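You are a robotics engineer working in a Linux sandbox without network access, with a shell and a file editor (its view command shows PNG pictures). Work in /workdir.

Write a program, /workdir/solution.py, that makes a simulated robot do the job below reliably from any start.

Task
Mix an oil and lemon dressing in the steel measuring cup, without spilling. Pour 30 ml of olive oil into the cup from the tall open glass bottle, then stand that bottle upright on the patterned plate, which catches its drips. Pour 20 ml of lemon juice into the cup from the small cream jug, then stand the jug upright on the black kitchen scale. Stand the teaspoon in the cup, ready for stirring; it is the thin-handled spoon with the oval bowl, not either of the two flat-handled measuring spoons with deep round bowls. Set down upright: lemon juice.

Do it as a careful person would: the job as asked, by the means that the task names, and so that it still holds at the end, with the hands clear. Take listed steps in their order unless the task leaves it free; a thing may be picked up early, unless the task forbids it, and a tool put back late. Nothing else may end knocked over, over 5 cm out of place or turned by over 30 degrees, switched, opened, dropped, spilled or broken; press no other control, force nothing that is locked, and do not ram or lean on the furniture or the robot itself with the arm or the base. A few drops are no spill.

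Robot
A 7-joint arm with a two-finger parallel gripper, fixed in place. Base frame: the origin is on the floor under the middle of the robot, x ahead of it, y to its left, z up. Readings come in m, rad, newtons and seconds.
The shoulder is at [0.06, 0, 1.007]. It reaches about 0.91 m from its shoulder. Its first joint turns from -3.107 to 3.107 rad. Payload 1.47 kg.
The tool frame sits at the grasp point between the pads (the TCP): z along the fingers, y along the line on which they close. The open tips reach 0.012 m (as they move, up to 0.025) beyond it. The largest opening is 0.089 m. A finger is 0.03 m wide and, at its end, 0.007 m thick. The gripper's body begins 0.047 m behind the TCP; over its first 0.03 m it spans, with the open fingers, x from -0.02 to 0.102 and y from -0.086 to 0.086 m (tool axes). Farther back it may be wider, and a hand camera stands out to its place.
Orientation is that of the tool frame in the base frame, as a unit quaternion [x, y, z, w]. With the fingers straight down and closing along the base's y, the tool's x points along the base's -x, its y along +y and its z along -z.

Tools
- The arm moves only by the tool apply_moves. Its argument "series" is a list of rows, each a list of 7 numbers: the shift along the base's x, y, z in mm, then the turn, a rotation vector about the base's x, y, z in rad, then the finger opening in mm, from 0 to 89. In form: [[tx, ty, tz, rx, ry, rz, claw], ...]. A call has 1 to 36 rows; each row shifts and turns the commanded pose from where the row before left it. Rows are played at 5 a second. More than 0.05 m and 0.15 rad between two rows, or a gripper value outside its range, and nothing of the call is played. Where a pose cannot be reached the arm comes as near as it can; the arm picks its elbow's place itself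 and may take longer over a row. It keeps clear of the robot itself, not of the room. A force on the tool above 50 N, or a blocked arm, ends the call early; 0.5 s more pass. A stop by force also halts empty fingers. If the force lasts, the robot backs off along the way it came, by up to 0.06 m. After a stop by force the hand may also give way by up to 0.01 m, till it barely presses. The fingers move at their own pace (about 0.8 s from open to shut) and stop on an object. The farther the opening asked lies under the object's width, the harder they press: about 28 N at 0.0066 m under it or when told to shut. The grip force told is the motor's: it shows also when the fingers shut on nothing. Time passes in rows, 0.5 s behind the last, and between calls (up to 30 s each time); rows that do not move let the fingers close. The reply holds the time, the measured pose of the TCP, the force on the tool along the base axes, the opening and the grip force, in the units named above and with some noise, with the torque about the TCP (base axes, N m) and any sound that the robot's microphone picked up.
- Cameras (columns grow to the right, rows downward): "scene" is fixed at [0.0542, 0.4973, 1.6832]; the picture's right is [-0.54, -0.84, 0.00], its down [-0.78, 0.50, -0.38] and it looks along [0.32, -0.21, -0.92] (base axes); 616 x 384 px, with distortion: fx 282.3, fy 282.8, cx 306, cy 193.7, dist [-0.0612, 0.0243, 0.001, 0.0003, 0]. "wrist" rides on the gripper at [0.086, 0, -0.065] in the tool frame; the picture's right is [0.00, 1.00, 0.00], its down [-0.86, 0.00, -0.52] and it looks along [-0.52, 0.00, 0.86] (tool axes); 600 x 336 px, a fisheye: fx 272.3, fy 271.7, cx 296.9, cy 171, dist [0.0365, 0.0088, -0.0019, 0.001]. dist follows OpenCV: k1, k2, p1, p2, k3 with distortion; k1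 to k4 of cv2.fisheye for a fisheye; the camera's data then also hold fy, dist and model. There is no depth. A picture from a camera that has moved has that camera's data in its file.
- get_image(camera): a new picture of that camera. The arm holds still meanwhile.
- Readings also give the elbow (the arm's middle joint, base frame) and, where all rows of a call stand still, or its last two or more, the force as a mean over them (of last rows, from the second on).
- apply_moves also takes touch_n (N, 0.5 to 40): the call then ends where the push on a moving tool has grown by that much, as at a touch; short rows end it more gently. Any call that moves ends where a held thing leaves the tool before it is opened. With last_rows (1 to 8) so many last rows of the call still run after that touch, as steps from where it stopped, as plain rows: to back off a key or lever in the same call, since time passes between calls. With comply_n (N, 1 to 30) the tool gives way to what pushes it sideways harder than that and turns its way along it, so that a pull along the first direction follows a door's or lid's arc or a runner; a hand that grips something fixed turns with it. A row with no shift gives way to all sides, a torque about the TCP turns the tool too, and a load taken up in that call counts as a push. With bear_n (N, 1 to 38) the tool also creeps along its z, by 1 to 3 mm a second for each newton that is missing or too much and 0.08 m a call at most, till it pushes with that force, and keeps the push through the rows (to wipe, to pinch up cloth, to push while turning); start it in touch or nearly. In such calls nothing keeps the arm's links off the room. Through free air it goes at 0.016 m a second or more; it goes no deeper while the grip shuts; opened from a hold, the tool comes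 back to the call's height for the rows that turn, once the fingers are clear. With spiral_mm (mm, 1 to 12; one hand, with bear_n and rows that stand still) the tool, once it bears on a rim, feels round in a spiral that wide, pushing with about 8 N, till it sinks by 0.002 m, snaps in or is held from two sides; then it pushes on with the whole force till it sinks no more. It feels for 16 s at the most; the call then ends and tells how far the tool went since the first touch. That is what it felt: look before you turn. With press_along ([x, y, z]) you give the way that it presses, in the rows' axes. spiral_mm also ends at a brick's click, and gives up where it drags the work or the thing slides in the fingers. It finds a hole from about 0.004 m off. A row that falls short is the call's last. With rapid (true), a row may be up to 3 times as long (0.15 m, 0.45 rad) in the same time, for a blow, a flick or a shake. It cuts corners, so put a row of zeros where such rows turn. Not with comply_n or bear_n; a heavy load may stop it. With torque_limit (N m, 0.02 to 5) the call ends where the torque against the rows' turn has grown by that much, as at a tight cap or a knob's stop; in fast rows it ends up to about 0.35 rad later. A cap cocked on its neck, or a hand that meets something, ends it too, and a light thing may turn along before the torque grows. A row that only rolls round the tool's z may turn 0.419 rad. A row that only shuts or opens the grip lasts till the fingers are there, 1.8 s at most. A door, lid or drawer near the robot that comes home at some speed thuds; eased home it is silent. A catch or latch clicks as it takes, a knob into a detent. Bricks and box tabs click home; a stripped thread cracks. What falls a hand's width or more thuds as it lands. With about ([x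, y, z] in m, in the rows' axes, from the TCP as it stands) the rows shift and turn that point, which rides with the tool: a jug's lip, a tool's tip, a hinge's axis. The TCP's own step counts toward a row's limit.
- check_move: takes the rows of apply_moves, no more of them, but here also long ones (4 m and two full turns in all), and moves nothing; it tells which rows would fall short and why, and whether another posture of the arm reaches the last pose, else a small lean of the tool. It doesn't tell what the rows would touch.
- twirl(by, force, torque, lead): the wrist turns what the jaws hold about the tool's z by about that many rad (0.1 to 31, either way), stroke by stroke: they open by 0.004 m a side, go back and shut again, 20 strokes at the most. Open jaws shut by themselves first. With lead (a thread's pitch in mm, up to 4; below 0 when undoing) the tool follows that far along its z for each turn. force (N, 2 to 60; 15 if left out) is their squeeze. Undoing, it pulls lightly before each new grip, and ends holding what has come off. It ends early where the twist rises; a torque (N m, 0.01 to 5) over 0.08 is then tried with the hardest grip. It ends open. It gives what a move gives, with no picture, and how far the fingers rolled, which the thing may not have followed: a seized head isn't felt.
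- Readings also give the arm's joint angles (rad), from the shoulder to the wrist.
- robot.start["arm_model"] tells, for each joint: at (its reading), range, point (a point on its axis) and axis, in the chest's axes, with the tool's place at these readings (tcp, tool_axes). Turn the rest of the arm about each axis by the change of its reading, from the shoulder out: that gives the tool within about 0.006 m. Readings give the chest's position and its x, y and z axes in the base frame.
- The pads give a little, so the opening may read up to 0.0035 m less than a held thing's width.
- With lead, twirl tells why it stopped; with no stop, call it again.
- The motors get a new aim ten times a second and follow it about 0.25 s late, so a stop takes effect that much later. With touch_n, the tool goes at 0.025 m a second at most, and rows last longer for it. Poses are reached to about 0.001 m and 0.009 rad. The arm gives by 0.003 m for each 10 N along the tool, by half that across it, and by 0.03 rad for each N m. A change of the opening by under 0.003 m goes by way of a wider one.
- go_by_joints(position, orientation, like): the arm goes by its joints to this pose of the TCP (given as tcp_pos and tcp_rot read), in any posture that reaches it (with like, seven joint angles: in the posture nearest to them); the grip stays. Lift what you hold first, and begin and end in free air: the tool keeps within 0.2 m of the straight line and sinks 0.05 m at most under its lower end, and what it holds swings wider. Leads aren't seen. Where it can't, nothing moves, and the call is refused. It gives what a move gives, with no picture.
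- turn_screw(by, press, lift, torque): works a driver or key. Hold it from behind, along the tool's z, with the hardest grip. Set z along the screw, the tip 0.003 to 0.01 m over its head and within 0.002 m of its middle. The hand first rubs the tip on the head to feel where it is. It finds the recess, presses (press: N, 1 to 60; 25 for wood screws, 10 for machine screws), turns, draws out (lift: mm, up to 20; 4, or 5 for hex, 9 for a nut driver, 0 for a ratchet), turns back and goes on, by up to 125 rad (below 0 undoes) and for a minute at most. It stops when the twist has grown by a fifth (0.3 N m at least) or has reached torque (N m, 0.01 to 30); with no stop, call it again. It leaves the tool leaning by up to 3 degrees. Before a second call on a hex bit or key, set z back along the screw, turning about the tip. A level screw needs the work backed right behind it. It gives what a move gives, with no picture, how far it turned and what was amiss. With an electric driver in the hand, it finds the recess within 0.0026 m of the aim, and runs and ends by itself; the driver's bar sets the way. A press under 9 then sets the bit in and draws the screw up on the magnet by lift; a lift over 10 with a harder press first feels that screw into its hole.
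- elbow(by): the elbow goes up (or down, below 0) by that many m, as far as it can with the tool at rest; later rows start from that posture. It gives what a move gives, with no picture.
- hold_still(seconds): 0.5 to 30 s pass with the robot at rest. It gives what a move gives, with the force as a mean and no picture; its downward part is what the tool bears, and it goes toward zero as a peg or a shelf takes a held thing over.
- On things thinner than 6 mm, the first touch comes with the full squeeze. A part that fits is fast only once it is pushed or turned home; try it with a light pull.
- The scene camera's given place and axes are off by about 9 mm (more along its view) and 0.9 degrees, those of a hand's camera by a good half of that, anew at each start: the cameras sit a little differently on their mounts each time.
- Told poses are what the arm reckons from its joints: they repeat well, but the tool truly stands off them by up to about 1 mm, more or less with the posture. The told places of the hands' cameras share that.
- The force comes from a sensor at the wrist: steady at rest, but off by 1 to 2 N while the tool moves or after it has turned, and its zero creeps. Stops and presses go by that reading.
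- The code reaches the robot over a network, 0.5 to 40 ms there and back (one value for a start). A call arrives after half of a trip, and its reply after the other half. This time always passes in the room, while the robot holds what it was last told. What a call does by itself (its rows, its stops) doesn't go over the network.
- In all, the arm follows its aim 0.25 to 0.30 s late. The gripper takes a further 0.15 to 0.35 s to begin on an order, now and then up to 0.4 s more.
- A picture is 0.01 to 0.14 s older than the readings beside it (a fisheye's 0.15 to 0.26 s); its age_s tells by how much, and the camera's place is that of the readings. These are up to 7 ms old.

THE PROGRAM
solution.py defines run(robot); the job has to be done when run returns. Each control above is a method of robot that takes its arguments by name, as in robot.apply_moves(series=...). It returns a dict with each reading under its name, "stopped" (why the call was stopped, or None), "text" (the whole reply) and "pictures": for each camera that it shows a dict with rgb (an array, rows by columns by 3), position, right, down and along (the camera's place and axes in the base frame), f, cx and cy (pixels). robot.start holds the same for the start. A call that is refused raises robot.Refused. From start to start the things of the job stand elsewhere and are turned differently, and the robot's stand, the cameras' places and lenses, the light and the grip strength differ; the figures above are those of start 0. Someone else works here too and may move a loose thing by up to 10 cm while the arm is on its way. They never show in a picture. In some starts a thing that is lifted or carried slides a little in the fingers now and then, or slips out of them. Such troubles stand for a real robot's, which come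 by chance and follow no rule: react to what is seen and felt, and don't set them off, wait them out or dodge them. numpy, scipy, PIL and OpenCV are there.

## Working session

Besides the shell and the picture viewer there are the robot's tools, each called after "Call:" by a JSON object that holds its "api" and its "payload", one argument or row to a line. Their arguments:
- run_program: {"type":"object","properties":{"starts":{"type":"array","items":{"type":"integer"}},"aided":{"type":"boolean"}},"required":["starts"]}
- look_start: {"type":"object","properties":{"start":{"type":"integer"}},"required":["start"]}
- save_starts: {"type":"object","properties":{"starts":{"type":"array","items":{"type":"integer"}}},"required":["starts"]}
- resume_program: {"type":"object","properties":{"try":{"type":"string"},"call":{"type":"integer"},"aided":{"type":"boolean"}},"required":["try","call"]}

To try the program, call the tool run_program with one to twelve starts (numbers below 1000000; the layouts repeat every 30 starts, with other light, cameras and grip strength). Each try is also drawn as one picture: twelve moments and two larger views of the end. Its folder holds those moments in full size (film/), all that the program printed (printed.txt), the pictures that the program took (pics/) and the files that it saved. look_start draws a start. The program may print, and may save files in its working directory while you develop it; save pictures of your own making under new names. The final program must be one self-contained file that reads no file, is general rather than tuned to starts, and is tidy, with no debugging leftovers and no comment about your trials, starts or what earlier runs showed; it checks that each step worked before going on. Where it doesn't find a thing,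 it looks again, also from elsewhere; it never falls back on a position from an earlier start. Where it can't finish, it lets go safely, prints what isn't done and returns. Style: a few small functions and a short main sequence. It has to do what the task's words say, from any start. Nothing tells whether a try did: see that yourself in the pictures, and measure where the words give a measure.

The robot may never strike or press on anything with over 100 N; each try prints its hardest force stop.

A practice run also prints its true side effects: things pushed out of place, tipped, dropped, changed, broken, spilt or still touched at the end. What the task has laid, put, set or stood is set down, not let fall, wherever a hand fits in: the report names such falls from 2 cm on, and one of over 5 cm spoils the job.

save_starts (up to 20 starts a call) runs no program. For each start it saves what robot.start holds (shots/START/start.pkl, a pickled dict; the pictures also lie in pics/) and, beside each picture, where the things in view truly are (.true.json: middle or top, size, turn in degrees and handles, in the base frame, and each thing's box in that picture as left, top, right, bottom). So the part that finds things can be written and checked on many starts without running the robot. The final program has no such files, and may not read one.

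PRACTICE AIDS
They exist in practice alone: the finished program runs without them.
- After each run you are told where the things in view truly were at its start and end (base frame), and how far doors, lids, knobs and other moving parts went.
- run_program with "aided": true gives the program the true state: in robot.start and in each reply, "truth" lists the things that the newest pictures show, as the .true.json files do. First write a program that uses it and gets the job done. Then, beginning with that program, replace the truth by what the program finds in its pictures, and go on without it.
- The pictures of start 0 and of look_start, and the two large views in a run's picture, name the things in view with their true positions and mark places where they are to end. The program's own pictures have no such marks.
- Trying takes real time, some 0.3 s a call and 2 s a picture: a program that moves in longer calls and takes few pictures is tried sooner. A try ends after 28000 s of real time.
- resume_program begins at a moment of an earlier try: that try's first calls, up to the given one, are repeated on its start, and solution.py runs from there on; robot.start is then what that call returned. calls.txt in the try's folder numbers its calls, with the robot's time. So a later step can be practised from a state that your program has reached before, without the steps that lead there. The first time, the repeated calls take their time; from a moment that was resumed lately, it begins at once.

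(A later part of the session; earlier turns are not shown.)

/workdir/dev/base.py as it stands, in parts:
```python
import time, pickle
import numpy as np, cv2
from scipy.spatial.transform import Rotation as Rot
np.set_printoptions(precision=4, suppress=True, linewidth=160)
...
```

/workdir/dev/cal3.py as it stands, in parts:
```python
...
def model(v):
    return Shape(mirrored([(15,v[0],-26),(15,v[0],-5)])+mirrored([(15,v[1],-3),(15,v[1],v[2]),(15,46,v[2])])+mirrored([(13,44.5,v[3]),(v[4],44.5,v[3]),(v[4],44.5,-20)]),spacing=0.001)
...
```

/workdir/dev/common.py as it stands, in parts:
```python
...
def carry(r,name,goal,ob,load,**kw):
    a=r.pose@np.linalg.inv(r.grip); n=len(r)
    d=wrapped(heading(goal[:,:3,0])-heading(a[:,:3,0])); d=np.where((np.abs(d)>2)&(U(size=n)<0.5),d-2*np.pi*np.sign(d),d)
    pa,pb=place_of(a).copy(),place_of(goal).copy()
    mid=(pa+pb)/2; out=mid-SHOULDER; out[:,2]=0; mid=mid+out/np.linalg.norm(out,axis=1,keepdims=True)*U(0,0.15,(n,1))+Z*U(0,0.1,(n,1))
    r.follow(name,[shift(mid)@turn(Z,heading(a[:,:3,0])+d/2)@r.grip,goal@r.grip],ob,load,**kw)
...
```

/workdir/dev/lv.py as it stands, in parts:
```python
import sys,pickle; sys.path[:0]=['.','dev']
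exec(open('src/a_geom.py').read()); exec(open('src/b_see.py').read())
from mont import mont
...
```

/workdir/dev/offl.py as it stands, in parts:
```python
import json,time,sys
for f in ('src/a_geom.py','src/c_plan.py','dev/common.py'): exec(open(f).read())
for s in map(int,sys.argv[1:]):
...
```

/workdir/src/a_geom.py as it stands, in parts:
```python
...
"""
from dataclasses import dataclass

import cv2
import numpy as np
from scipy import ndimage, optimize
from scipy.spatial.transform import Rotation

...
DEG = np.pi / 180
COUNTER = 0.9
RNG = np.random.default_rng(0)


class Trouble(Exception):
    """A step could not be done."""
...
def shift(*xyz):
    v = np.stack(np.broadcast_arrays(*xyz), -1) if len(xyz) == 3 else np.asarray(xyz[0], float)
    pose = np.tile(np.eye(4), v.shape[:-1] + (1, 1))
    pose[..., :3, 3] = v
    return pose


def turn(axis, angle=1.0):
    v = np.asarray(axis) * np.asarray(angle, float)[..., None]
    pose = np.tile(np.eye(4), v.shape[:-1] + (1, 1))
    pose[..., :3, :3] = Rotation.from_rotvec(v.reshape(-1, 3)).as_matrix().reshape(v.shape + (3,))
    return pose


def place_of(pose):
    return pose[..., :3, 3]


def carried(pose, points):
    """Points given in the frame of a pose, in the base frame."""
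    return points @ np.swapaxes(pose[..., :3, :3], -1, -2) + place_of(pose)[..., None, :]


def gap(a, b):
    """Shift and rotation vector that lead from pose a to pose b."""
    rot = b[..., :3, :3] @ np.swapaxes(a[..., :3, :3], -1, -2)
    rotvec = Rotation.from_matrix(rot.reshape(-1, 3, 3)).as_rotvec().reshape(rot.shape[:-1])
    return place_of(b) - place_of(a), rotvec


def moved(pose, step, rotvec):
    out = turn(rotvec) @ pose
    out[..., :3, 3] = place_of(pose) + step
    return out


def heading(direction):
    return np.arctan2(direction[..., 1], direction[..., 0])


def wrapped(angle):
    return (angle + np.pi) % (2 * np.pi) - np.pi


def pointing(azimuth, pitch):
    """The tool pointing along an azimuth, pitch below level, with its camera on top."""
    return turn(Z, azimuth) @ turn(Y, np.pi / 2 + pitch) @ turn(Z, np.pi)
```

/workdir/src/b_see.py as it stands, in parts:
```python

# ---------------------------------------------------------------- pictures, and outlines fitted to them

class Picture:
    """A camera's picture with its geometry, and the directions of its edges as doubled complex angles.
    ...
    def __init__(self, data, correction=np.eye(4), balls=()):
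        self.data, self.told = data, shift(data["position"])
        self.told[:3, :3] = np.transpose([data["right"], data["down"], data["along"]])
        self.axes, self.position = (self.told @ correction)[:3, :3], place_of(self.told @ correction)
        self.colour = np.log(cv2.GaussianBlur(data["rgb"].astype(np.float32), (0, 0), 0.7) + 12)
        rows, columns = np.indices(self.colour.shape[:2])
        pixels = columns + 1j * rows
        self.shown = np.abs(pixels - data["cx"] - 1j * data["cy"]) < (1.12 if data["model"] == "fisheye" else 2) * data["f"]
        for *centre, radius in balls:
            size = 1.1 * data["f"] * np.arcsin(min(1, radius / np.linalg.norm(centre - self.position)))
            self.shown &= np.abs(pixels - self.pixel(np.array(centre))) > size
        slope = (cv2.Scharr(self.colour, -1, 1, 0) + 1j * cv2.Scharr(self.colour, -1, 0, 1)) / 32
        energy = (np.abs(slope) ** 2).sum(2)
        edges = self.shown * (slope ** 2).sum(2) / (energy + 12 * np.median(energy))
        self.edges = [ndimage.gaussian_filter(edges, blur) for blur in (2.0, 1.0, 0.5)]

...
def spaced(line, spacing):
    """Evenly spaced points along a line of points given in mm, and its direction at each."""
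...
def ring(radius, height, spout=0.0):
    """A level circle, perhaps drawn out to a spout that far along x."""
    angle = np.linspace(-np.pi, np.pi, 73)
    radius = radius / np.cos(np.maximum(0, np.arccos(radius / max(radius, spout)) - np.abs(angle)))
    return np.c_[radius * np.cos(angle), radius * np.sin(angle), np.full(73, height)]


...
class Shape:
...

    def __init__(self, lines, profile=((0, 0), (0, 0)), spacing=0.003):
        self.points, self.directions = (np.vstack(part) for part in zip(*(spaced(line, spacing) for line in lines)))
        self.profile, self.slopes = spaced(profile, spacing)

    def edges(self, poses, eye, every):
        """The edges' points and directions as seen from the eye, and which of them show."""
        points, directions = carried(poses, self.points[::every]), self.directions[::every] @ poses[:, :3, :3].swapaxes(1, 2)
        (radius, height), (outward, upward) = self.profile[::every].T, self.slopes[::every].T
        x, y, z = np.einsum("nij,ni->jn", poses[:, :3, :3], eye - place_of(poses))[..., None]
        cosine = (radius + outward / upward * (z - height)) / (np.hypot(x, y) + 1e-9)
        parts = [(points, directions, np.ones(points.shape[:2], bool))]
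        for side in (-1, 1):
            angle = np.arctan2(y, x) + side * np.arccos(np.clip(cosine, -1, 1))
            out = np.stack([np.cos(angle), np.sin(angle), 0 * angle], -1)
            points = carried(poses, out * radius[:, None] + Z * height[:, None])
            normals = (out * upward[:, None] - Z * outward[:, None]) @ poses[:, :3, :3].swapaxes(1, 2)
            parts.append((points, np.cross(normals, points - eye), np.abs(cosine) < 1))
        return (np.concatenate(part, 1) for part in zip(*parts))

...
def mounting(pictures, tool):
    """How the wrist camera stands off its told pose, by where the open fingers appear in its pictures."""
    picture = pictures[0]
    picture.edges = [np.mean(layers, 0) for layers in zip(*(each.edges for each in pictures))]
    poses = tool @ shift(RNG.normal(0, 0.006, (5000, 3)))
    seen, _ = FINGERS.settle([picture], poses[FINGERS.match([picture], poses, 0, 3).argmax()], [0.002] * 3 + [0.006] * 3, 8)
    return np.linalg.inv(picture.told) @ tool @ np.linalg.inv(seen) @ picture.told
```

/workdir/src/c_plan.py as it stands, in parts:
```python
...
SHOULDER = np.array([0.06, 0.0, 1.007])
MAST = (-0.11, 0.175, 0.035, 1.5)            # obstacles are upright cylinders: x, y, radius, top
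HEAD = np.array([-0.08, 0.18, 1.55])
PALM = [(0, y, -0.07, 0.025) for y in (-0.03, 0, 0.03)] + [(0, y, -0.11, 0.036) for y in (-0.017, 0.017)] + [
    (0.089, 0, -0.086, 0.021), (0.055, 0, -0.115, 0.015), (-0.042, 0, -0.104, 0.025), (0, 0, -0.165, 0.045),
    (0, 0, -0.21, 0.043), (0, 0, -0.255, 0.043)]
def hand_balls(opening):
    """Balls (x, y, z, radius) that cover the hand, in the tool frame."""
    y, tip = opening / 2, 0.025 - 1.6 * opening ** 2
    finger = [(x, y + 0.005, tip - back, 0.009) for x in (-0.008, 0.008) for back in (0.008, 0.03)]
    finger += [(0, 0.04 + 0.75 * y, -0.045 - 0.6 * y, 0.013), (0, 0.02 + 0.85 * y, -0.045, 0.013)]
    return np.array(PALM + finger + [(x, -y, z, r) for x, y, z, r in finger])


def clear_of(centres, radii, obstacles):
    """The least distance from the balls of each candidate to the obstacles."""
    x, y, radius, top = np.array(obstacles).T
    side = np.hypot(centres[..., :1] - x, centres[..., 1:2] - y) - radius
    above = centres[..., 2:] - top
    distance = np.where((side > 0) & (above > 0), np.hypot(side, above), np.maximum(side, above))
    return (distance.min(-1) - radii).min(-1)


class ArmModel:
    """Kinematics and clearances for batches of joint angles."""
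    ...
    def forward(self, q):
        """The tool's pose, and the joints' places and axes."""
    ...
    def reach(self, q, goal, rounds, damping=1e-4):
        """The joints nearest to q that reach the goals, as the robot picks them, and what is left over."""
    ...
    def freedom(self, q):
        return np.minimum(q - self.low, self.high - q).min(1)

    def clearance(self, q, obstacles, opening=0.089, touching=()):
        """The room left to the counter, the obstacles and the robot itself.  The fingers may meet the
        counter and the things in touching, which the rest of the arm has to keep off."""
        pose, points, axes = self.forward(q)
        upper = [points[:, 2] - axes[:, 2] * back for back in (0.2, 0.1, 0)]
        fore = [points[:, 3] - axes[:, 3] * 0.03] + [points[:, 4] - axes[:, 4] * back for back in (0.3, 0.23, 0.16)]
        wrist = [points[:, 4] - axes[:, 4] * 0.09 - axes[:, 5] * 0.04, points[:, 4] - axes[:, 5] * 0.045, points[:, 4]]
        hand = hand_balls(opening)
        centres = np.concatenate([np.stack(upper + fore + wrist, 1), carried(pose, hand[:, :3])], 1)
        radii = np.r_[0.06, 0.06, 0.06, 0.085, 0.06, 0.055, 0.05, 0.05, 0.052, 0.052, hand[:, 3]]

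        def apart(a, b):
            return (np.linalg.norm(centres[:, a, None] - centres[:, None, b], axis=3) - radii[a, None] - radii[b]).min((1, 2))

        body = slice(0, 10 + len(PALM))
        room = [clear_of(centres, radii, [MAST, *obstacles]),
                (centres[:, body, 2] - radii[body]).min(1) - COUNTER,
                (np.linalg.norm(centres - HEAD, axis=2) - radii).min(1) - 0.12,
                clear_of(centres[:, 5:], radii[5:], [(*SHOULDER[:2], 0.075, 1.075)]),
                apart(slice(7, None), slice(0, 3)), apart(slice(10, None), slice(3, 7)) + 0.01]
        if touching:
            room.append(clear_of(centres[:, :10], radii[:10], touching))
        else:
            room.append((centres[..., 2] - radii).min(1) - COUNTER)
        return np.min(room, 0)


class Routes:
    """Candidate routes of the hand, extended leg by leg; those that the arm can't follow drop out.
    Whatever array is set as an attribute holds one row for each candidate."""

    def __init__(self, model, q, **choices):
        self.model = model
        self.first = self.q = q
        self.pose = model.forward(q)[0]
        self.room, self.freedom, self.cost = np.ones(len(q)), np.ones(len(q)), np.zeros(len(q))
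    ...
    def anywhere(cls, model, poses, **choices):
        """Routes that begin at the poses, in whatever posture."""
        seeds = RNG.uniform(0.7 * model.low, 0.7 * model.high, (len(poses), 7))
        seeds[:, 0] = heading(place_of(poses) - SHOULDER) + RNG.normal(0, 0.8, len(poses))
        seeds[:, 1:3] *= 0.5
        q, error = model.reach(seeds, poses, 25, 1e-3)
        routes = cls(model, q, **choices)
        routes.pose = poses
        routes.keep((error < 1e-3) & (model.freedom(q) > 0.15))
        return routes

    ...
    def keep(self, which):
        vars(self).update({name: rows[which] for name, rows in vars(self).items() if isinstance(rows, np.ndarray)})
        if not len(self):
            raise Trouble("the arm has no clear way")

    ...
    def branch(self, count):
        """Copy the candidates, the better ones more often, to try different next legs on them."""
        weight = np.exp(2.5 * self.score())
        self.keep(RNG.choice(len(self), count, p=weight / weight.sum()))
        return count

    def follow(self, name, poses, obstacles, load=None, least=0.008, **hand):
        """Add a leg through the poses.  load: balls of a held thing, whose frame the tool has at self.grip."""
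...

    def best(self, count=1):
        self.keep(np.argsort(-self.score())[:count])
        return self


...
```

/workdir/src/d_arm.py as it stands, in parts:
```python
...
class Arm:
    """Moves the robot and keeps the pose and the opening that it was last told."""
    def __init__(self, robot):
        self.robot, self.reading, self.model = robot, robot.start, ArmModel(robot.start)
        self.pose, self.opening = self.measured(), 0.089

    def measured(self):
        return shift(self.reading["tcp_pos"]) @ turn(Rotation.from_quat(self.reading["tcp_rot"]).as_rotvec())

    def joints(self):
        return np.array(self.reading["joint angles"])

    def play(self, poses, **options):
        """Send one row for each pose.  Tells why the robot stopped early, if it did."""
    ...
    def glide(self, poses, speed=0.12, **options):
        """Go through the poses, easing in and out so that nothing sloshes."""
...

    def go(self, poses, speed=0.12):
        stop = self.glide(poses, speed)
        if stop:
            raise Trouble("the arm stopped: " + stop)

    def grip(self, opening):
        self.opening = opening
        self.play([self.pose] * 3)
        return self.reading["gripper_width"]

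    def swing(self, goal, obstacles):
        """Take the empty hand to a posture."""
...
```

```bash
cd /workdir; df -h . | tail -1; ls runs/008_start1/pics | head -8; cat runs/008_start1/pics/$(ls runs/008_start1/pics | grep json | sed -n 3p); python3 - <<'E'
s=open('src/a_geom.py').read()
s=s.replace("from dataclasses import dataclass\n","import time\nfrom dataclasses import dataclass\n").replace("from scipy import ndimage, optimize","from scipy import interpolate, ndimage")
s=s.replace("RNG = np.random.default_rng(0)\n","RNG = np.random.default_rng(0)\nuniform = RNG.uniform\n")
s=s.replace('''def gap(a, b):''','''def carried_balls(pose, balls):
    """The same for balls, which are rows of x, y, z and radius."""
    centres = carried(pose, balls[:, :3])
    return np.concatenate([centres, np.broadcast_to(balls[:, 3:], centres.shape[:-1] + (1,))], -1)


def gap(a, b):''')
s=s.replace("import time\n","import time\n").replace("import cv2\nimport numpy as np\n","import cv2\nimport numpy as np\nfrom numpy.linalg import inv, norm\n")
open('src/a_geom.py','w').write(s)

s=open('src/c_plan.py').read()
s=s.replace("np.linalg.norm","norm").replace("np.linalg.inv","inv").replace("RNG.uniform","uniform")
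s=s.replace('''def clear_of(centres, radii, obstacles):
    """The least distance from the balls of each candidate to the obstacles."""
    x, y, radius, top = np.array(obstacles).T
    side = np.hypot(centres[..., :1] - x, centres[..., 1:2] - y) - radius
    above = centres[..., 2:] - top
    distance = np.where((side > 0) & (above > 0), np.hypot(side, above), np.maximum(side, above))
    return (distance.min(-1) - radii).min(-1)
''','''def clear_of(balls, obstacles):
    """The least distance from the balls of each candidate to the obstacles."""
    x, y, radius, top = np.array(obstacles).T
    side = np.hypot(balls[..., :1] - x, balls[..., 1:2] - y) - radius
    above = balls[..., 2:3] - top
    distance = np.where((side > 0) & (above > 0), np.hypot(side, above), np.maximum(side, above))
    return (distance.min(-1) - balls[..., 3]).min(-1)


def apart(a, b):
    """The least distance between two sets of balls, for each candidate."""
    return (norm(a[:, :, None, :3] - b[:, None, :, :3], axis=3) - a[:, :, None, 3] - b[:, None, :, 3]).min((1, 2))
''')
a=s.index("    def clearance(self"); b=s.index("class Routes")
s=s[:a]+'''    def balls(self, q, opening):
        """Balls that cover the upper arm (3), the forearm (4), the wrist (3) and the hand."""
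        pose, points, axes = self.forward(q)
        upper = [points[:, 2] - axes[:, 2] * back for back in (0.2, 0.1, 0)]
        fore = [points[:, 3] - axes[:, 3] * 0.03] + [points[:, 4] - axes[:, 4] * back for back in (0.3, 0.23, 0.16)]
        wrist = [points[:, 4] - axes[:, 4] * 0.09 - axes[:, 5] * 0.04, points[:, 4] - axes[:, 5] * 0.045, points[:, 4]]
        radii = np.tile([0.06, 0.06, 0.06, 0.085, 0.06, 0.055, 0.05, 0.05, 0.052, 0.052], (len(q), 1))
        return np.hstack([np.dstack([np.stack(upper + fore + wrist, 1), radii]), carried_balls(pose, hand_balls(opening))])

    def clearance(self, q, obstacles, opening=OPEN, touching=()):
        """The room left to the obstacles and the robot itself.  The hand may meet the things in touching,
        which the rest of the arm has to keep off."""
        balls = self.balls(q, opening)
        return np.min([clear_of(balls, [MAST, *obstacles]), clear_of(balls[:, :10], [MAST, *touching]),
                       clear_of(balls[:, 5:], [(*SHOULDER[:2], 0.075, 1.075)]), apart(balls, HEAD[None, None]),
                       apart(balls[:, 7:], balls[:, :3]), apart(balls[:, 10:], balls[:, 3:7]) + 0.01], 0)


'''+s[b:]
s=s.replace("HEAD = np.array([-0.08, 0.18, 1.55])","HEAD = np.array([-0.08, 0.18, 1.55, 0.12])\nOPEN = 0.089")
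s=s.replace('''                    centres = carried(self.pose @ inv(self.grip), load[:, :3])
                    fixed = [MAST, (*SHOULDER[:2], 0.12, 1.4), (0, 0, 2, COUNTER)]
                    self.room = np.minimum(self.room, clear_of(centres, load[:, 3], fixed + obstacles))
''','''                    balls = carried_balls(self.pose @ inv(self.grip), load)
                    self.room = np.minimum(self.room, clear_of(balls, [MAST, (*SHOULDER[:2], 0.12, 1.4), *obstacles]))
''')
s=s.replace('''    def best(self, count=1):''','''    def carry(self, name, goals, obstacles, load, **hand):
        """Add a leg that takes an upright held thing to the goals, turning it either way round."""
        begin, count = self.pose @ inv(self.grip), len(self)
        spin = wrapped(heading(goals[:, :3, 0]) - heading(begin[:, :3, 0]))
        spin -= 2 * np.pi * np.sign(spin) * (np.abs(spin) > uniform(1.5, 4, count))
        middle = (place_of(begin) + place_of(goals)) / 2
        middle[:, 2] = np.maximum(begin[:, 2, 3], goals[:, 2, 3]) + uniform(0, 0.1, count)
        middle[:, :2] += (middle - SHOULDER)[:, :2] * uniform(-0.15, 0.35, (count, 1))
        via = shift(middle) @ turn(Z, heading(begin[:, :3, 0]) + spin / 2)
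        self.follow(name, [via @ self.grip, goals @ self.grip], obstacles, load, **hand)

    def best(self, count=1):''')
open('src/c_plan.py','w').write(s)

s=open('src/d_arm.py').read()
s=s.replace("np.linalg.norm","norm").replace("self.measured(), 0.089","self.measured(), OPEN")
s=s.replace('''    def go(self, poses, speed=0.12):
        stop = self.glide(poses, speed)
''','''    def go(self, poses, speed=0.12, **options):
        stop = self.glide(poses, speed, **options)
''')
s=s.replace('''    def grip(self, opening):
        self.opening = opening
        self.play([self.pose] * 3)
        return self.reading["gripper_width"]
''','''    def width(self):
        return self.reading["gripper_width"]

    def open_to(self, opening):
        self.opening = opening
        self.play([self.pose] * 3)
''')
open('src/d_arm.py','w').write(s)

s=open('src/b_see.py').read()
s=s.replace("np.linalg.norm","norm").replace("np.linalg.inv","inv")
s=s.replace('''    def __init__(self, lines, profile=((0, 0), (0, 0)), spacing=0.003):
        self.points, self.directions = (np.vstack(part) for part in zip(*(spaced(line, spacing) for line in lines)))
        self.profile, self.slopes = spaced(profile, spacing)
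''','''    def __init__(self, lines, profile=None, spacing=0.003, turns=1):
        self.points, self.directions = (np.vstack(part) for part in zip(*(spaced(line, spacing) for line in lines)))
        self.profile, self.turns = np.zeros((3, 0)), turns
        if profile:
            radius, height = np.array(profile).T / 1000
            curve, height = interpolate.PchipInterpolator(height, radius), np.linspace(height[0], height[-1], 2000)
            length = height + 0.03 * np.cumsum(np.abs(np.gradient(np.arctan(curve(height, 1)))))
            height = np.interp(np.arange(length[0], length[-1], spacing), length, height)
            self.profile = np.array([height, curve(height), curve(height, 1)])
''')
s=s.replace('''        (radius, height), (outward, upward) = self.profile[::every].T, self.slopes[::every].T
''','''        height, radius, slope = self.profile[:, ::every]
''').replace("outward / upward * (z - height)","slope * (z - height)").replace("(out * upward[:, None] - Z * outward[:, None])","(out - Z * slope[:, None])")
open('src/b_see.py','w').write(s)
E
cat > src/e_kitchen.py <<'E'


# ---------------------------------------------------------------- what stands where

CAMERA = shift(0.0864, 0, -0.0642) @ turn(Y, -31.1 * DEG) @ turn(Z, np.pi / 2)
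LOW_THINGS = (0, 0, 2, COUNTER + 0.015)
ANYTHING = [(*place_of(shift(SHOULDER) @ turn(Z, a) @ shift(0.52, 0, 0))[:2], 0.3, 1.17) for a in np.arange(-100, 101, 20) * DEG]
FOOTPRINTS = dict(      # upright cylinders: x in the thing's frame, radius, top
    bottle=[(0, 0.033, 0.268)], cup=[(0, 0.044, 0.065), (-0.056, 0.013, 0.062)], jug=[(0, 0.04, 0.1), (-0.055, 0.025, 0.087)],
    plate=[(0, 0.115, 0.021)], scale=[(-0.018, 0.13, 0.02)], spoon=[], salt=[(0, 0.05, 0.046)], bowl=[(0, 0.13, 0.095)])
BALLS = dict(
    bottle=np.array([(0, 0, z, 0.034) for z in (0.025, 0.06, 0.095, 0.13, 0.165)] + [(0, 0, z, 0.015) for z in (0.21, 0.235, 0.257)]),
    jug=np.array([(0, 0, 0.036, 0.038), (0, 0, 0.072, 0.03), (0.028, 0, 0.094, 0.01), (-0.052, 0, 0.055, 0.028)]),
    spoon=np.array([(0.055, 0, 0.007, 0.016), (0.02, 0, 0.01, 0.008), (-0.01, 0, 0.01, 0.006), (-0.06, 0, 0.004, 0.007)]))
WIDTHS = dict(bottle=0.063, jug=0.066, spoon=0.007)


def in_sight(cameras, points, balls):
    """For each pose of the wrist camera, whether all points are in its picture and none behind its balls."""
    rays = points - place_of(cameras)[:, None]
    far = norm(rays, axis=2, keepdims=True)
    _, down, along = np.moveaxis(rays / far @ cameras[:, :3, :3], -1, 0)
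    framed = (along > 0.56) & (np.abs(down / np.sinc(np.arccos(along) / np.pi)) < 0.56)
    centres = balls[..., :3] - place_of(cameras)[:, None]
    depth = rays / far @ centres.swapaxes(1, 2)
    hidden = (depth > 0) & (depth < far) & ((centres ** 2).sum(2)[:, None] - depth ** 2 < balls[:, None, :, 3] ** 2)
    return framed.all(1) & ~hidden.any((1, 2))


class Kitchen:
    """Knows where the things stand and how the hand holds one, and looks to keep that true."""

    def __init__(self, robot):
        self.arm, self.poses, self.mount = Arm(robot), {}, None
        self.held, self.grip = None, np.eye(4)

    def cylinders(self, name):
        pose = self.poses[name]
        return [(*place_of(pose @ shift(x, 0, 0))[:2], radius, pose[2, 3] + top) for x, radius, top in FOOTPRINTS[name]]

    def obstacles(self, *but):
        return [LOW_THINGS] + [each for name in self.poses if name not in (self.held, *but) for each in self.cylinders(name)]

    def hand(self):
        """Balls that cover the fingers and what they hold, in the tool frame."""
        load = carried_balls(inv(self.grip), BALLS[self.held]) if self.held else np.zeros((0, 4))
        return np.vstack([hand_balls(self.arm.width())[len(PALM):], load])

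    def shoot(self, camera):
        time.sleep(0.4)
        return self.arm.robot.get_image(camera=camera)["pictures"][camera]

    def wrist_picture(self):
        return Picture(self.shoot("wrist"), self.mount, carried_balls(self.arm.pose, self.hand()))

    def scene_picture(self):
        arm = self.arm.model.balls(self.arm.joints()[None], self.arm.width())[0]
        return Picture(self.shoot("scene"), balls=np.vstack([arm, carried_balls(self.arm.pose, self.hand())]))

    def survey(self):
        """Look over the counter from above, and find everything on it."""
        arm, views = self.arm, []
        arm.go([shift(0, 0, max(0, 1.27 - arm.pose[2, 3])) @ arm.pose])
        sweep = np.linspace(-76, 76, 5) * DEG
        for azimuth in sweep if arm.joints()[0] < 0 else sweep[::-1]:
            arm.swing(np.array([azimuth, -0.42, 0, 1.8, 0, 1.05, 0]), ANYTHING + [LOW_THINGS])
            views.append((self.shoot("wrist"), carried_balls(arm.pose, self.hand())))
        if self.mount is None:
            self.mount = mounting([Picture(data) for data, _ in views], Picture(views[0][0]).told @ inv(CAMERA))
        self.identify([Picture(data, self.mount, balls) for data, balls in views] + [self.scene_picture()])

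    def routes(self, count=1):
        """Routes that begin where the arm is."""
        return Routes(self.arm.model, np.tile(self.arm.joints(), (count, 1)), grip=np.tile(self.grip, (count, 1, 1)))

    def viewpoint(self, target, radius, elevation, distance, tilt, lowest=0.0, count=40000):
        """A pose near the present one from which the camera sees a level circle past the held thing, which
        leans by tilt at the most and stays that much above the counter."""
        poses = turn(Z, RNG.normal(0, 0.6, count)) @ turn(RNG.normal(0, 0.4, (count, 3))) @ self.arm.pose
        rays = (poses @ CAMERA @ turn(np.c_[uniform(-0.2, 0.45, count), uniform(-0.85, 0.85, count), np.zeros(count)]))[:, :3, 2]
        far, steep = uniform(*distance, count), np.arcsin(-rays[:, 2])
        poses[:, :3, 3] += target - rays * far[:, None] - place_of(poses @ CAMERA)
        fit = ((poses @ inv(self.grip))[:, 2, 2] > np.cos(tilt)) & (steep > elevation[0]) & (steep < elevation[1])
        poses, far, balls = poses[fit], far[fit], carried_balls(poses[fit], self.hand())
        routes = self.routes(len(poses))
        routes.goal, routes.cost = poses, 4 * far + 0.5 * norm(np.hstack(gap(self.arm.pose, poses)), axis=1)
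        routes.keep(in_sight(poses @ CAMERA, target + ring(radius, 0)[::6], balls) & (clear_of(balls, [LOW_THINGS]) > lowest))
        routes.best(500)
        routes.follow("look", [routes.goal], self.obstacles(), BALLS[self.held], opening=self.arm.width())
        return routes.best().goal[0]
E
cat > src/f_task.py <<'E'


# ---------------------------------------------------------------- the job

STANDOFF = shift(0, 0, -0.11)
SPOON_TIP = shift(-0.071, 0, -0.009)


@dataclass
class Liquid:
    """A liquid and its vessel.  Tipped by onset, the vessel begins to run; each degree more gives about
    flow ml in one pour, and each drain ml that have gone take a degree more."""
    vessel: str
    stand: str
    amount: float
    lip: tuple
    tall: float
    poised: float
    onset: float
    flow: float
    drain: float
    steepest: float
    poured: float = 0.0

    def tipped(self, spot, degrees):
        """The vessel's pose with its lip over the spot, as low as its body allows."""
        height = max(0.02, self.tall * np.cos(degrees * DEG))
        return spot @ shift(0, 0, height) @ turn(Y, degrees * DEG) @ shift(-np.array(self.lip))


def grips(name, count):
    """Ways to hold a thing, as poses of the tool in its frame, and what speaks against each."""
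    if name == "bottle":
        return shift(0, 0, 0.125) @ pointing(uniform(-np.pi, np.pi, count), uniform(0, 12, count) * DEG), np.zeros(count)
    flip = RNG.integers(2, size=count)
    if name == "jug":
        aside = uniform(-30, 30, count) * DEG
        return shift(0, 0, 0.08) @ pointing(aside + np.pi * flip, uniform(40, 80, count) * DEG), np.abs(aside)
    along, across = uniform(-0.45, 0.45, count), uniform(-0.25, 0.25, count)
    tips = shift(-0.042 + 0.02 * along, 0, 0.002 + 0.013 * np.abs(np.sin(along)) + 0.011 * np.abs(np.sin(across)))
    hand = turn(X, across) @ turn(Y, -along) @ pointing(np.pi * flip, np.pi / 2) @ shift(0, 0, -0.025)
    return tips @ hand, 1.5 * np.abs(along) + 3 * np.abs(across) + 0.5 * flip


class Cook(Kitchen):
    """The add_ methods each extend routes by a stage of the job; the others do the job."""

    def add_grasp(self, routes, name):
        pose, others, opening = self.poses[name], self.obstacles(name), min(OPEN, WIDTHS[name] + 0.026)
        routes.follow("before", [pose @ routes.grip @ STANDOFF], self.obstacles())
        routes.follow("grasp", [pose @ routes.grip], others[name == "spoon":], opening=opening, touching=self.obstacles())
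        routes.follow("lift", [shift(0, 0, 0.12) @ routes.pose], others[1:], opening=WIDTHS[name], touching=others)

    def add_pour(self, routes, liquid):
        count, name = routes.branch(1500), liquid.vessel
        if name == "bottle":
            routes.grip = turn(Z, RNG.choice([-1, 1], count) * uniform(80, 100, count) * DEG - heading(routes.grip[:, :3, 2])) @ routes.grip
        routes.spot = shift(0, 0, 0.065 + uniform(0, 0.02, count)) @ turn(Z, uniform(-np.pi, np.pi, count))
        routes.cost = routes.cost + 20 * (routes.spot[:, 2, 3] - 0.065)
        routes.spot = shift(place_of(self.poses["cup"])) @ routes.spot
        way = dict(obstacles=self.obstacles(name), load=BALLS[name], opening=WIDTHS[name])
        routes.carry("to_cup", shift(0, 0, 0.06) @ liquid.tipped(routes.spot, 0) @ shift(-0.3 * liquid.tall, 0, 0), **way)
        angles = np.linspace(0, liquid.poised, 4)[1:]
        routes.follow("poise", [shift(0, 0, 0.02) @ liquid.tipped(routes.spot, angle) @ routes.grip for angle in angles], **way)
        angles = [liquid.onset - 8, liquid.onset, liquid.steepest, liquid.onset, liquid.onset - 8]
        routes.follow("pour", [liquid.tipped(routes.spot, angle) @ routes.grip for angle in angles], **way)
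        routes.follow("unpoise", [*routes.poise.swapaxes(0, 1)[::-1], routes.to_cup[:, -1]], **way)

    def add_set_down(self, routes, name, stand):
        """stand: the plate, the scale, or the thing itself for the place where it stood."""
        count, place = routes.branch(1500), self.poses[stand]
        offset = {"scale": np.c_[uniform(-0.035, 0.01, count), uniform(-0.01, 0.01, count)], "plate": uniform(-0.008, 0.008, (count, 2))}
        x, y = offset.get(stand, np.zeros((count, 2))).T
        outward = heading(place_of(place) - SHOULDER)
        if stand == "jug":
            spin = outward + uniform(-0.6, 0.6, count)
        else:
            spin = outward - heading(routes.grip[:, :3, 2]) + RNG.normal(0, 1, count) * RNG.choice([0.15, 1.2], count)
        routes.cost = routes.cost + 15 * np.hypot(x, y)
        routes.rest = shift(place_of(place @ shift(x, y, dict(scale=0.018, plate=0.005).get(stand, 0)))) @ turn(Z, spin)
        others = self.obstacles(name)
        routes.carry("to_rest", shift(0, 0, 0.045) @ routes.rest, others, BALLS[name], opening=WIDTHS[name])
        routes.follow("leave", [routes.rest @ routes.grip, routes.rest @ routes.grip @ STANDOFF], others)

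    def add_spoon_in_cup(self, routes):
        count, way = routes.branch(1500), dict(load=BALLS["spoon"], opening=WIDTHS["spoon"])
        floor = shift(place_of(self.poses["cup"])) @ turn(Z, uniform(-np.pi, np.pi, count)) @ shift(0.012, 0, 0.006)
        routes.rest = floor @ turn(Y, 54 * DEG) @ SPOON_TIP
        routes.carry("to_cup", floor @ shift(-0.05, 0, 0.16), self.obstacles(), **way)
        routes.follow("upend", [shift(0, 0, 0.1) @ routes.rest @ routes.grip], self.obstacles(), **way)
        routes.follow("leave", [routes.rest @ routes.grip, routes.rest @ routes.grip @ STANDOFF], self.obstacles(), least=0.002, opening=0.03)

    @staticmethod
    def plan(begin, *stages):
        """The best route through the stages, out of those that begin() makes."""
        for _ in range(3):
            try:
                routes = begin()
                for stage in stages:
                    stage(routes)
                return routes.best()
            except Trouble:
                pass
        raise Trouble("the arm has no clear way")

    def take(self, name, *later):
        """Pick a thing up in a way that allows the later stages."""
        arm, stages = self.arm, [lambda routes: self.add_grasp(routes, name), *later]

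        def anywhere():
            grip, cost = grips(name, 4000)
            return Routes.anywhere(arm.model, self.poses[name] @ grip @ STANDOFF, grip=grip, first_grip=grip, cost=cost)

        route = self.plan(anywhere, *stages)
        arm.swing(route.first[0], self.obstacles())
        self.grip = route.first_grip[0]
        for _ in range(3):
            self.locate(name, [self.wrist_picture()])
            route = self.plan(self.routes, *stages)
            astray = norm(gap(arm.pose, route.before[0, 0])[0])
            arm.go(route.before[0])
            if astray < 0.015:
                break
        arm.opening = min(OPEN, WIDTHS[name] + 0.026)
        arm.go([route.grasp[0, 0] @ shift(0, 0, -0.03)])
        arm.go(route.grasp[0], 0.025, touch_n=8)
        arm.open_to(0)
        if not 0.4 < arm.width() / WIDTHS[name] < 1 + 0.007 / WIDTHS[name]:
            raise Trouble(f"the fingers did not close on the {name}")
        self.held = name
        arm.go(route.lift[0], 0.08)
        self.check_hold()

    def find_again(self, name, radius):
        """Look at a thing past the held one, from a safe height."""
        target = place_of(self.poses[name]) + 0.03 * Z
        self.arm.go([self.viewpoint(target, radius, (35 * DEG, 80 * DEG), (0.22, 0.5), 20 * DEG, lowest=0.085)])
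        self.locate(name, [self.wrist_picture(), self.scene_picture()])

    def pour(self, liquid):
        arm, name = self.arm, liquid.vessel
        stages = lambda routes: self.add_pour(routes, liquid), lambda routes: self.add_set_down(routes, name, liquid.stand)
        try:
            self.take(name, *stages)
        except Trouble:
            if name != "jug" or self.held:
                raise
            self.take(name, lambda routes: self.add_set_down(routes, name, name))
            self.set_down(name)
            self.take(name, *stages)
        self.find_again("cup", 60)
        route = self.plan(self.routes, *stages)
        self.grip = route.grip[0]
        arm.go([*route.to_cup[0], *route.poise[0]])
        self.dose(liquid, route.spot[0])
        arm.go(route.unpoise[0])

    def tip(self, liquid, spot, degrees):
        """One small pour.  Tells how far the vessel truly leaned."""
        arm, poised = self.arm, shift(0, 0, 0.02) @ liquid.tipped(spot, liquid.poised) @ self.grip
        way = [poised] + [liquid.tipped(spot, degrees - less) @ self.grip for less in (8, 4, 0)]
        arm.go(way[:-1])
        arm.go(way[-1:], 0.02)
        arm.reading = arm.robot.hold_still(seconds=1.0)
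        leaned = np.arccos((arm.measured() @ inv(self.grip))[2, 2]) / DEG
        arm.go(way[-2::-1])
        return leaned

    def set_down(self, stand):
        arm, name = self.arm, self.held
        if stand != name:
            self.find_again(stand, 100)
        route = self.plan(self.routes, lambda routes: self.add_set_down(routes, name, stand))
        down, away = route.leave[0]
        arm.go(route.to_rest[0])
        self.scene_picture()
        arm.go([shift(0, 0, 0.015) @ down])
        if not arm.glide([shift(0, 0, -0.012) @ down], 0.01, touch_n=3):
            raise Trouble(f"the {name} met nothing to stand on")
        print("touch", place_of(arm.pose) - place_of(down))
        self.poses[name], self.held = route.rest[0], None
        arm.open_to(OPEN)
        arm.go([arm.pose @ STANDOFF])
        self.locate(name, [self.wrist_picture()])

    def stand_spoon(self):
        arm = self.arm
        self.take("spoon", self.add_spoon_in_cup)
        self.find_again("cup", 60)
        route = self.plan(self.routes, self.add_spoon_in_cup)
        arm.go([*route.to_cup[0], *route.upend[0]], 0.18)
        self.wrist_picture()
        arm.go([shift(0, 0, 0.03) @ route.leave[0, 0]], 0.06)
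        arm.glide([route.leave[0, 0]], 0.02, touch_n=3)
        self.wrist_picture()
        self.held = None
        arm.open_to(0.03)
        arm.go([arm.pose @ STANDOFF], 0.08)
        arm.open_to(OPEN)
        self.wrist_picture()
E
sed -i 's/target + ring(radius, 0)\[::6\]/target + ring(radius, 0)[::6] \/ 1000/' src/e_kitchen.py
cat > dev/log.py <<'E'

import pickle, traceback
np.set_printoptions(precision=4, suppress=True, linewidth=170)
def truth_poses(truth):
    T={x['name']:x for x in truth}; out={}
    for key,n,off,add in (('bottle','olive oil bottle',0,0),('cup','steel measuring cup',0.015,0),('jug','lemon juice jug',-0.019,np.pi),('plate','salad plate',0,0),('scale','kitchen scale pan',0,np.pi/2),('spoon','teaspoon',0,0),('salt','salt dish',0,0)):
        if n in T:
            t=T[n]; c=t.get('centre',t.get('top')); z=t['foot_top_z'][0] if 'foot_top_z' in t and key!='scale' else COUNTER
            out[key]=shift(c[0],c[1],z)@turn(Z,t['yaw']*DEG)@shift(off,0,0)@turn(Z,add)
    if 'kitchen scale' in T and 'scale' not in out:
        t=T['kitchen scale']; out['scale']=shift(*t['centre'][:2],COUNTER)@turn(Z,t['yaw']*DEG+np.pi/2)@shift(0.018,0,0)
    return out
class Logged(Cook):
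    def __init__(self,robot):
        super().__init__(robot); self.log=[]; self.true=truth_poses(robot.start.get('truth') or [])
    def shoot(self,camera):
        time.sleep(0.4)
        r=self.arm.robot.get_image(camera=camera); p=r['pictures'][camera]
        new=truth_poses(r.get('truth') or [])
        for n,P in new.items():
            if n in self.true and n!=self.held and norm(place_of(P)-place_of(self.true[n]))>0.004: print('  truth moved',n,place_of(P)-place_of(self.true[n]),'t',self.arm.reading['clock'])
        self.true.update(new)
        tag='/'.join(f.name for f in traceback.extract_stack()[:-1] if f.filename==traceback.extract_stack()[-1].filename and f.name not in('run','<lambda>','<module>','wrist_picture','scene_picture'))
        self.log.append(dict({k:v for k,v in p.items() if k!='rgb'},sum=int(p['rgb'].sum()),cam=camera,tag=tag,truth=r.get('truth'),true=dict(self.true),poses=dict(self.poses),held=self.held,grip=self.grip,hand=self.hand(),pose=self.arm.pose,mount=self.mount,read={k:v for k,v in self.arm.reading.items() if k not in('pictures','truth','arm_model')}))
        return p
    def save(self): pickle.dump(self.log,open('log.pkl','wb'))
E
cat > dev/e5.py <<'E'
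class Aided(Logged):
    def identify(self,pictures):
        old=self.poses.get('bottle'); self.poses=dict(self.true); sc=self.poses['scale']; self.poses['bowl']=sc@shift(-0.203,-0.47,0); self.poses.setdefault('salt',sc@shift(0,-0.24,0))
    def locate(self,name,pictures):
        P=self.true[name]
        if name=='bottle': P=shift(place_of(P)-place_of(self.poses[name]))@self.poses[name]
        self.poses[name]=P
    def check_hold(self):
        self.shoot('wrist'); print('hold',self.held,self.arm.width(),self.arm.reading['gripper_force'],[ (t['centre'],t['yaw'],t['tilt']) for t in self.log[-1]['truth'] if self.held in t['name'] and 'meas' not in t['name']],place_of(self.arm.measured()@inv(self.grip)))
    def dose(self,liquid,spot):
        arm=self.arm
        look=self.viewpoint(place_of(self.poses['cup'])+0.04*Z,44,(54*DEG,64*DEG),(0.11,0.22),(liquid.poised+4)*DEG)
        home=arm.pose; arm.go([look]); self.shoot('wrist'); time.sleep(1); self.shoot('wrist')
        for a in (84.5,85.3,85.7,85.3) if liquid.vessel=='bottle' else (64,67,69,71):
            spot=shift((place_of(self.true['cup'])-place_of(spot))*(1,1,0))@spot
            print('tip',a,self.tip(liquid,spot,a),arm.width(),arm.reading['clock']); arm.go([look]); self.shoot('wrist')
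        arm.go([home])
def run(robot):
    c=Aided(robot)
    oil=Liquid('bottle','plate',30,(0.015,0,0.268),0.27,62,83.5,7.4,31,89)
    juice=Liquid('jug','scale',20,(0.033,0,0.1),0.085,45,65,4,4,82)
    try:
        for L in (oil,juice):
            c.survey(); print('surveyed',c.arm.reading['clock']); c.pour(L); c.set_down(L.stand); print('done',L.vessel,c.arm.reading['clock'])
        c.survey(); c.stand_spoon(); c.survey()
    except Exception: print(traceback.format_exc()[-1200:]); print(c.arm.reading['text'][-900:]); c.shoot('wrist'); c.shoot('scene')
    finally: c.save()
E
cat > dev/fake.py <<'E'
# kinematic stand-in for the robot, to try the planning offline
import json,sys
class Fake:
    class Refused(Exception): pass
    def __init__(s,S):
        s.start=pickle.load(open(f'shots/{S}/start.pkl','rb')); s.m=ArmModel(s.start); s.q=np.array([s.start['joint angles']]); s.pose=s.m.forward(s.q)[0][0]; s.t=0; s.w=0.089; s.calls=0; s.pics=0
        T=[]
        for c in ('scene','wrist'):
            t=json.load(open(f'shots/{S}/pics/000_{c}.true.json')); T+=t if isinstance(t,list) else t['things']
        s.start['truth']=T; s.cook=None
    def read(s,stopped=None):
        s.calls+=1; P=s.m.forward(s.q)[0][0]
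        return {'tcp_pos':place_of(P),'tcp_rot':Rotation.from_matrix(P[:3,:3]).as_quat(),'joint angles':s.q[0],'gripper_width':s.w,'gripper_force':28,'stopped':stopped,'clock':round(s.t,1),'text':'','ft_force':[0,0,0]}
    def apply_moves(s,series,touch_n=None):
        assert 1<=len(series)<=36
        for r in series:
            r=np.array(r); assert norm(r[:3])<=50 and norm(r[3:6])<=0.15,r
            s.pose=moved(s.pose,r[:3]/1000,r[3:6]); s.q,e=s.m.reach(s.q,s.pose[None],3); s.t+=0.2
        s.w=r[6]/1000
        if s.w==0:
            c=s.cook; n=c.held or min(WIDTHS,key=lambda n:norm((place_of(c.poses[n])-place_of(s.pose))[:2])); s.w=WIDTHS[n]
        s.t+=0.5
        return s.read('the force on the tool changed' if touch_n==3 else None)
    def go_by_joints(s,position,orientation,like):
        s.t+=0.5+np.abs(s.q-like).max()/0.7; s.q=np.array([like]); s.pose=s.m.forward(s.q)[0][0]; return s.read()
    def hold_still(s,seconds): s.t+=seconds+0.5; return s.read()
    def get_image(s,camera):
        s.pics+=1; c=s.cook
        if c.held: c.true[c.held]=None
        else:
            for n,P in c.true.items():
                if P is None: c.true[n]=c.poses[n]
        return {'pictures':{camera:s.start['pictures'][camera]},'truth':[]}
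if __name__=='__main__':
    time.sleep=lambda t:None
    Aided.wrist_picture=lambda s:s.shoot('wrist'); Aided.scene_picture=lambda s:s.shoot('scene'); Picture=lambda *a,**k:None
    Aided.save=lambda s:None
    init=Aided.__init__
    def ini(s,r): init(s,r); r.cook=s; s.mount=np.eye(4)
    Aided.__init__=ini
    pl=Cook.plan
    def plan(*a):
        t=time.time()
        try: r=pl(*a)
        except Trouble: print('   PLAN FAIL',traceback.extract_stack()[-2].name); raise
        if hasattr(r,'first_grip'): G=r.first_grip[0]; print('   plan %.1fs room %.3f free %.2f cost %.2f'%(time.time()-t,r.room[0],r.freedom[0],r.cost[0]),'tool z',G[:3,2].round(2),'x',G[:3,0].round(1))
        return r
    Cook.plan=staticmethod(plan)
    _p=print
    def print(*a):
        if a[0] not in('hold','tip','touch','surveyed'): _p(*a)
    for S in sys.argv[1:]:
        f=Fake(S); t=time.time(); print('START',S); run(f); print('END',S,'robot %.0f s, %d calls, %d pics, cpu %.0f'%(f.t,f.calls,f.pics,time.time()-t))
E
cat > mk.sh <<'E'
cat src/a_geom.py src/b_see.py src/b_things.py src/c_plan.py src/d_arm.py src/e_kitchen.py src/f_task.py "$@"
E
sed -i 's/    def survey(self):\n/&/' src/e_kitchen.py; sh mk.sh dev/log.py dev/e5.py dev/fake.py > /tmp/f.py; OMP_NUM_THREADS=1 python3 /tmp/f.py 1 13
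```

```text
/dev/vda        252G  1.7G   80G   3% /
000_scene.json
000_scene.png
000_wrist.json
000_wrist.png
023_scene.json
023_scene.png
032_wrist.json
032_wrist.png
{"position": [0.2201, 0.4922, 1.6849], "right": [-0.9999, -0.0121, 0.0], "down": [-0.0095, 0.7923, -0.6101], "along": [0.0074, -0.61, -0.7923], "f": 264.1, "cx": 306.0, "cy": 193.7, "fy": 264.5, "dist": [-0.0612, 0.0243, 0.001, 0.0003, 0], "model": "radial", "age_s": 0.114}START 1
   plan 3.4s room 0.019 free 0.47 cost 0.36 tool z [-0.89  0.42 -0.19] x [-0.2  0.1  1. ]
done bottle 96.4
   plan 3.8s room 0.014 free 0.40 cost 0.38 tool z [ 0.32  0.   -0.95] x [0.9 0.  0.3]
done jug 185.9
Traceback (most recent call last):
  File "/tmp/f.py", line 833, in run
    c.survey(); c.stand_spoon(); c.survey()
    ~~~~~~~~^^
  File "/tmp/f.py", line 555, in survey
    arm.go([shift(0, 0, max(0, 1.27 - arm.pose[2, 3])) @ arm.pose])
    ~~~~~~^^^^^^^^^^^^^^^^^^^^^^^^^^^^^^^^^^^^^^^^^^^^^^^^^^^^^^^^^
  File "/tmp/f.py", line 468, in go
    raise Trouble("the arm stopped: " + stop)
Trouble: the arm stopped: fell short


END 1 robot 188 s, 97 calls, 42 pics, cpu 24
START 13
   plan 3.1s room 0.020 free 0.52 cost 0.33 tool z [-0.99 -0.13 -0.11] x [-0.1 -0.   1. ]
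done bottle 97.5
   PLAN FAIL take
   plan 1.7s room 0.028 free 0.41 cost 0.14 tool z [-0.18  0.   -0.98] x [-1.   0.   0.2]
   plan 3.8s room 0.026 free 0.48 cost 0.70 tool z [ 0.76 -0.01 -0.65] x [ 0.7 -0.   0.8]
done jug 222.7
   plan 2.2s room 0.019 free 1.00 cost 0.20 tool z [ 0.02 -0.01 -1.  ] x [1. 0. 0.]
END 13 robot 274 s, 143 calls, 63 pics, cpu 40
```

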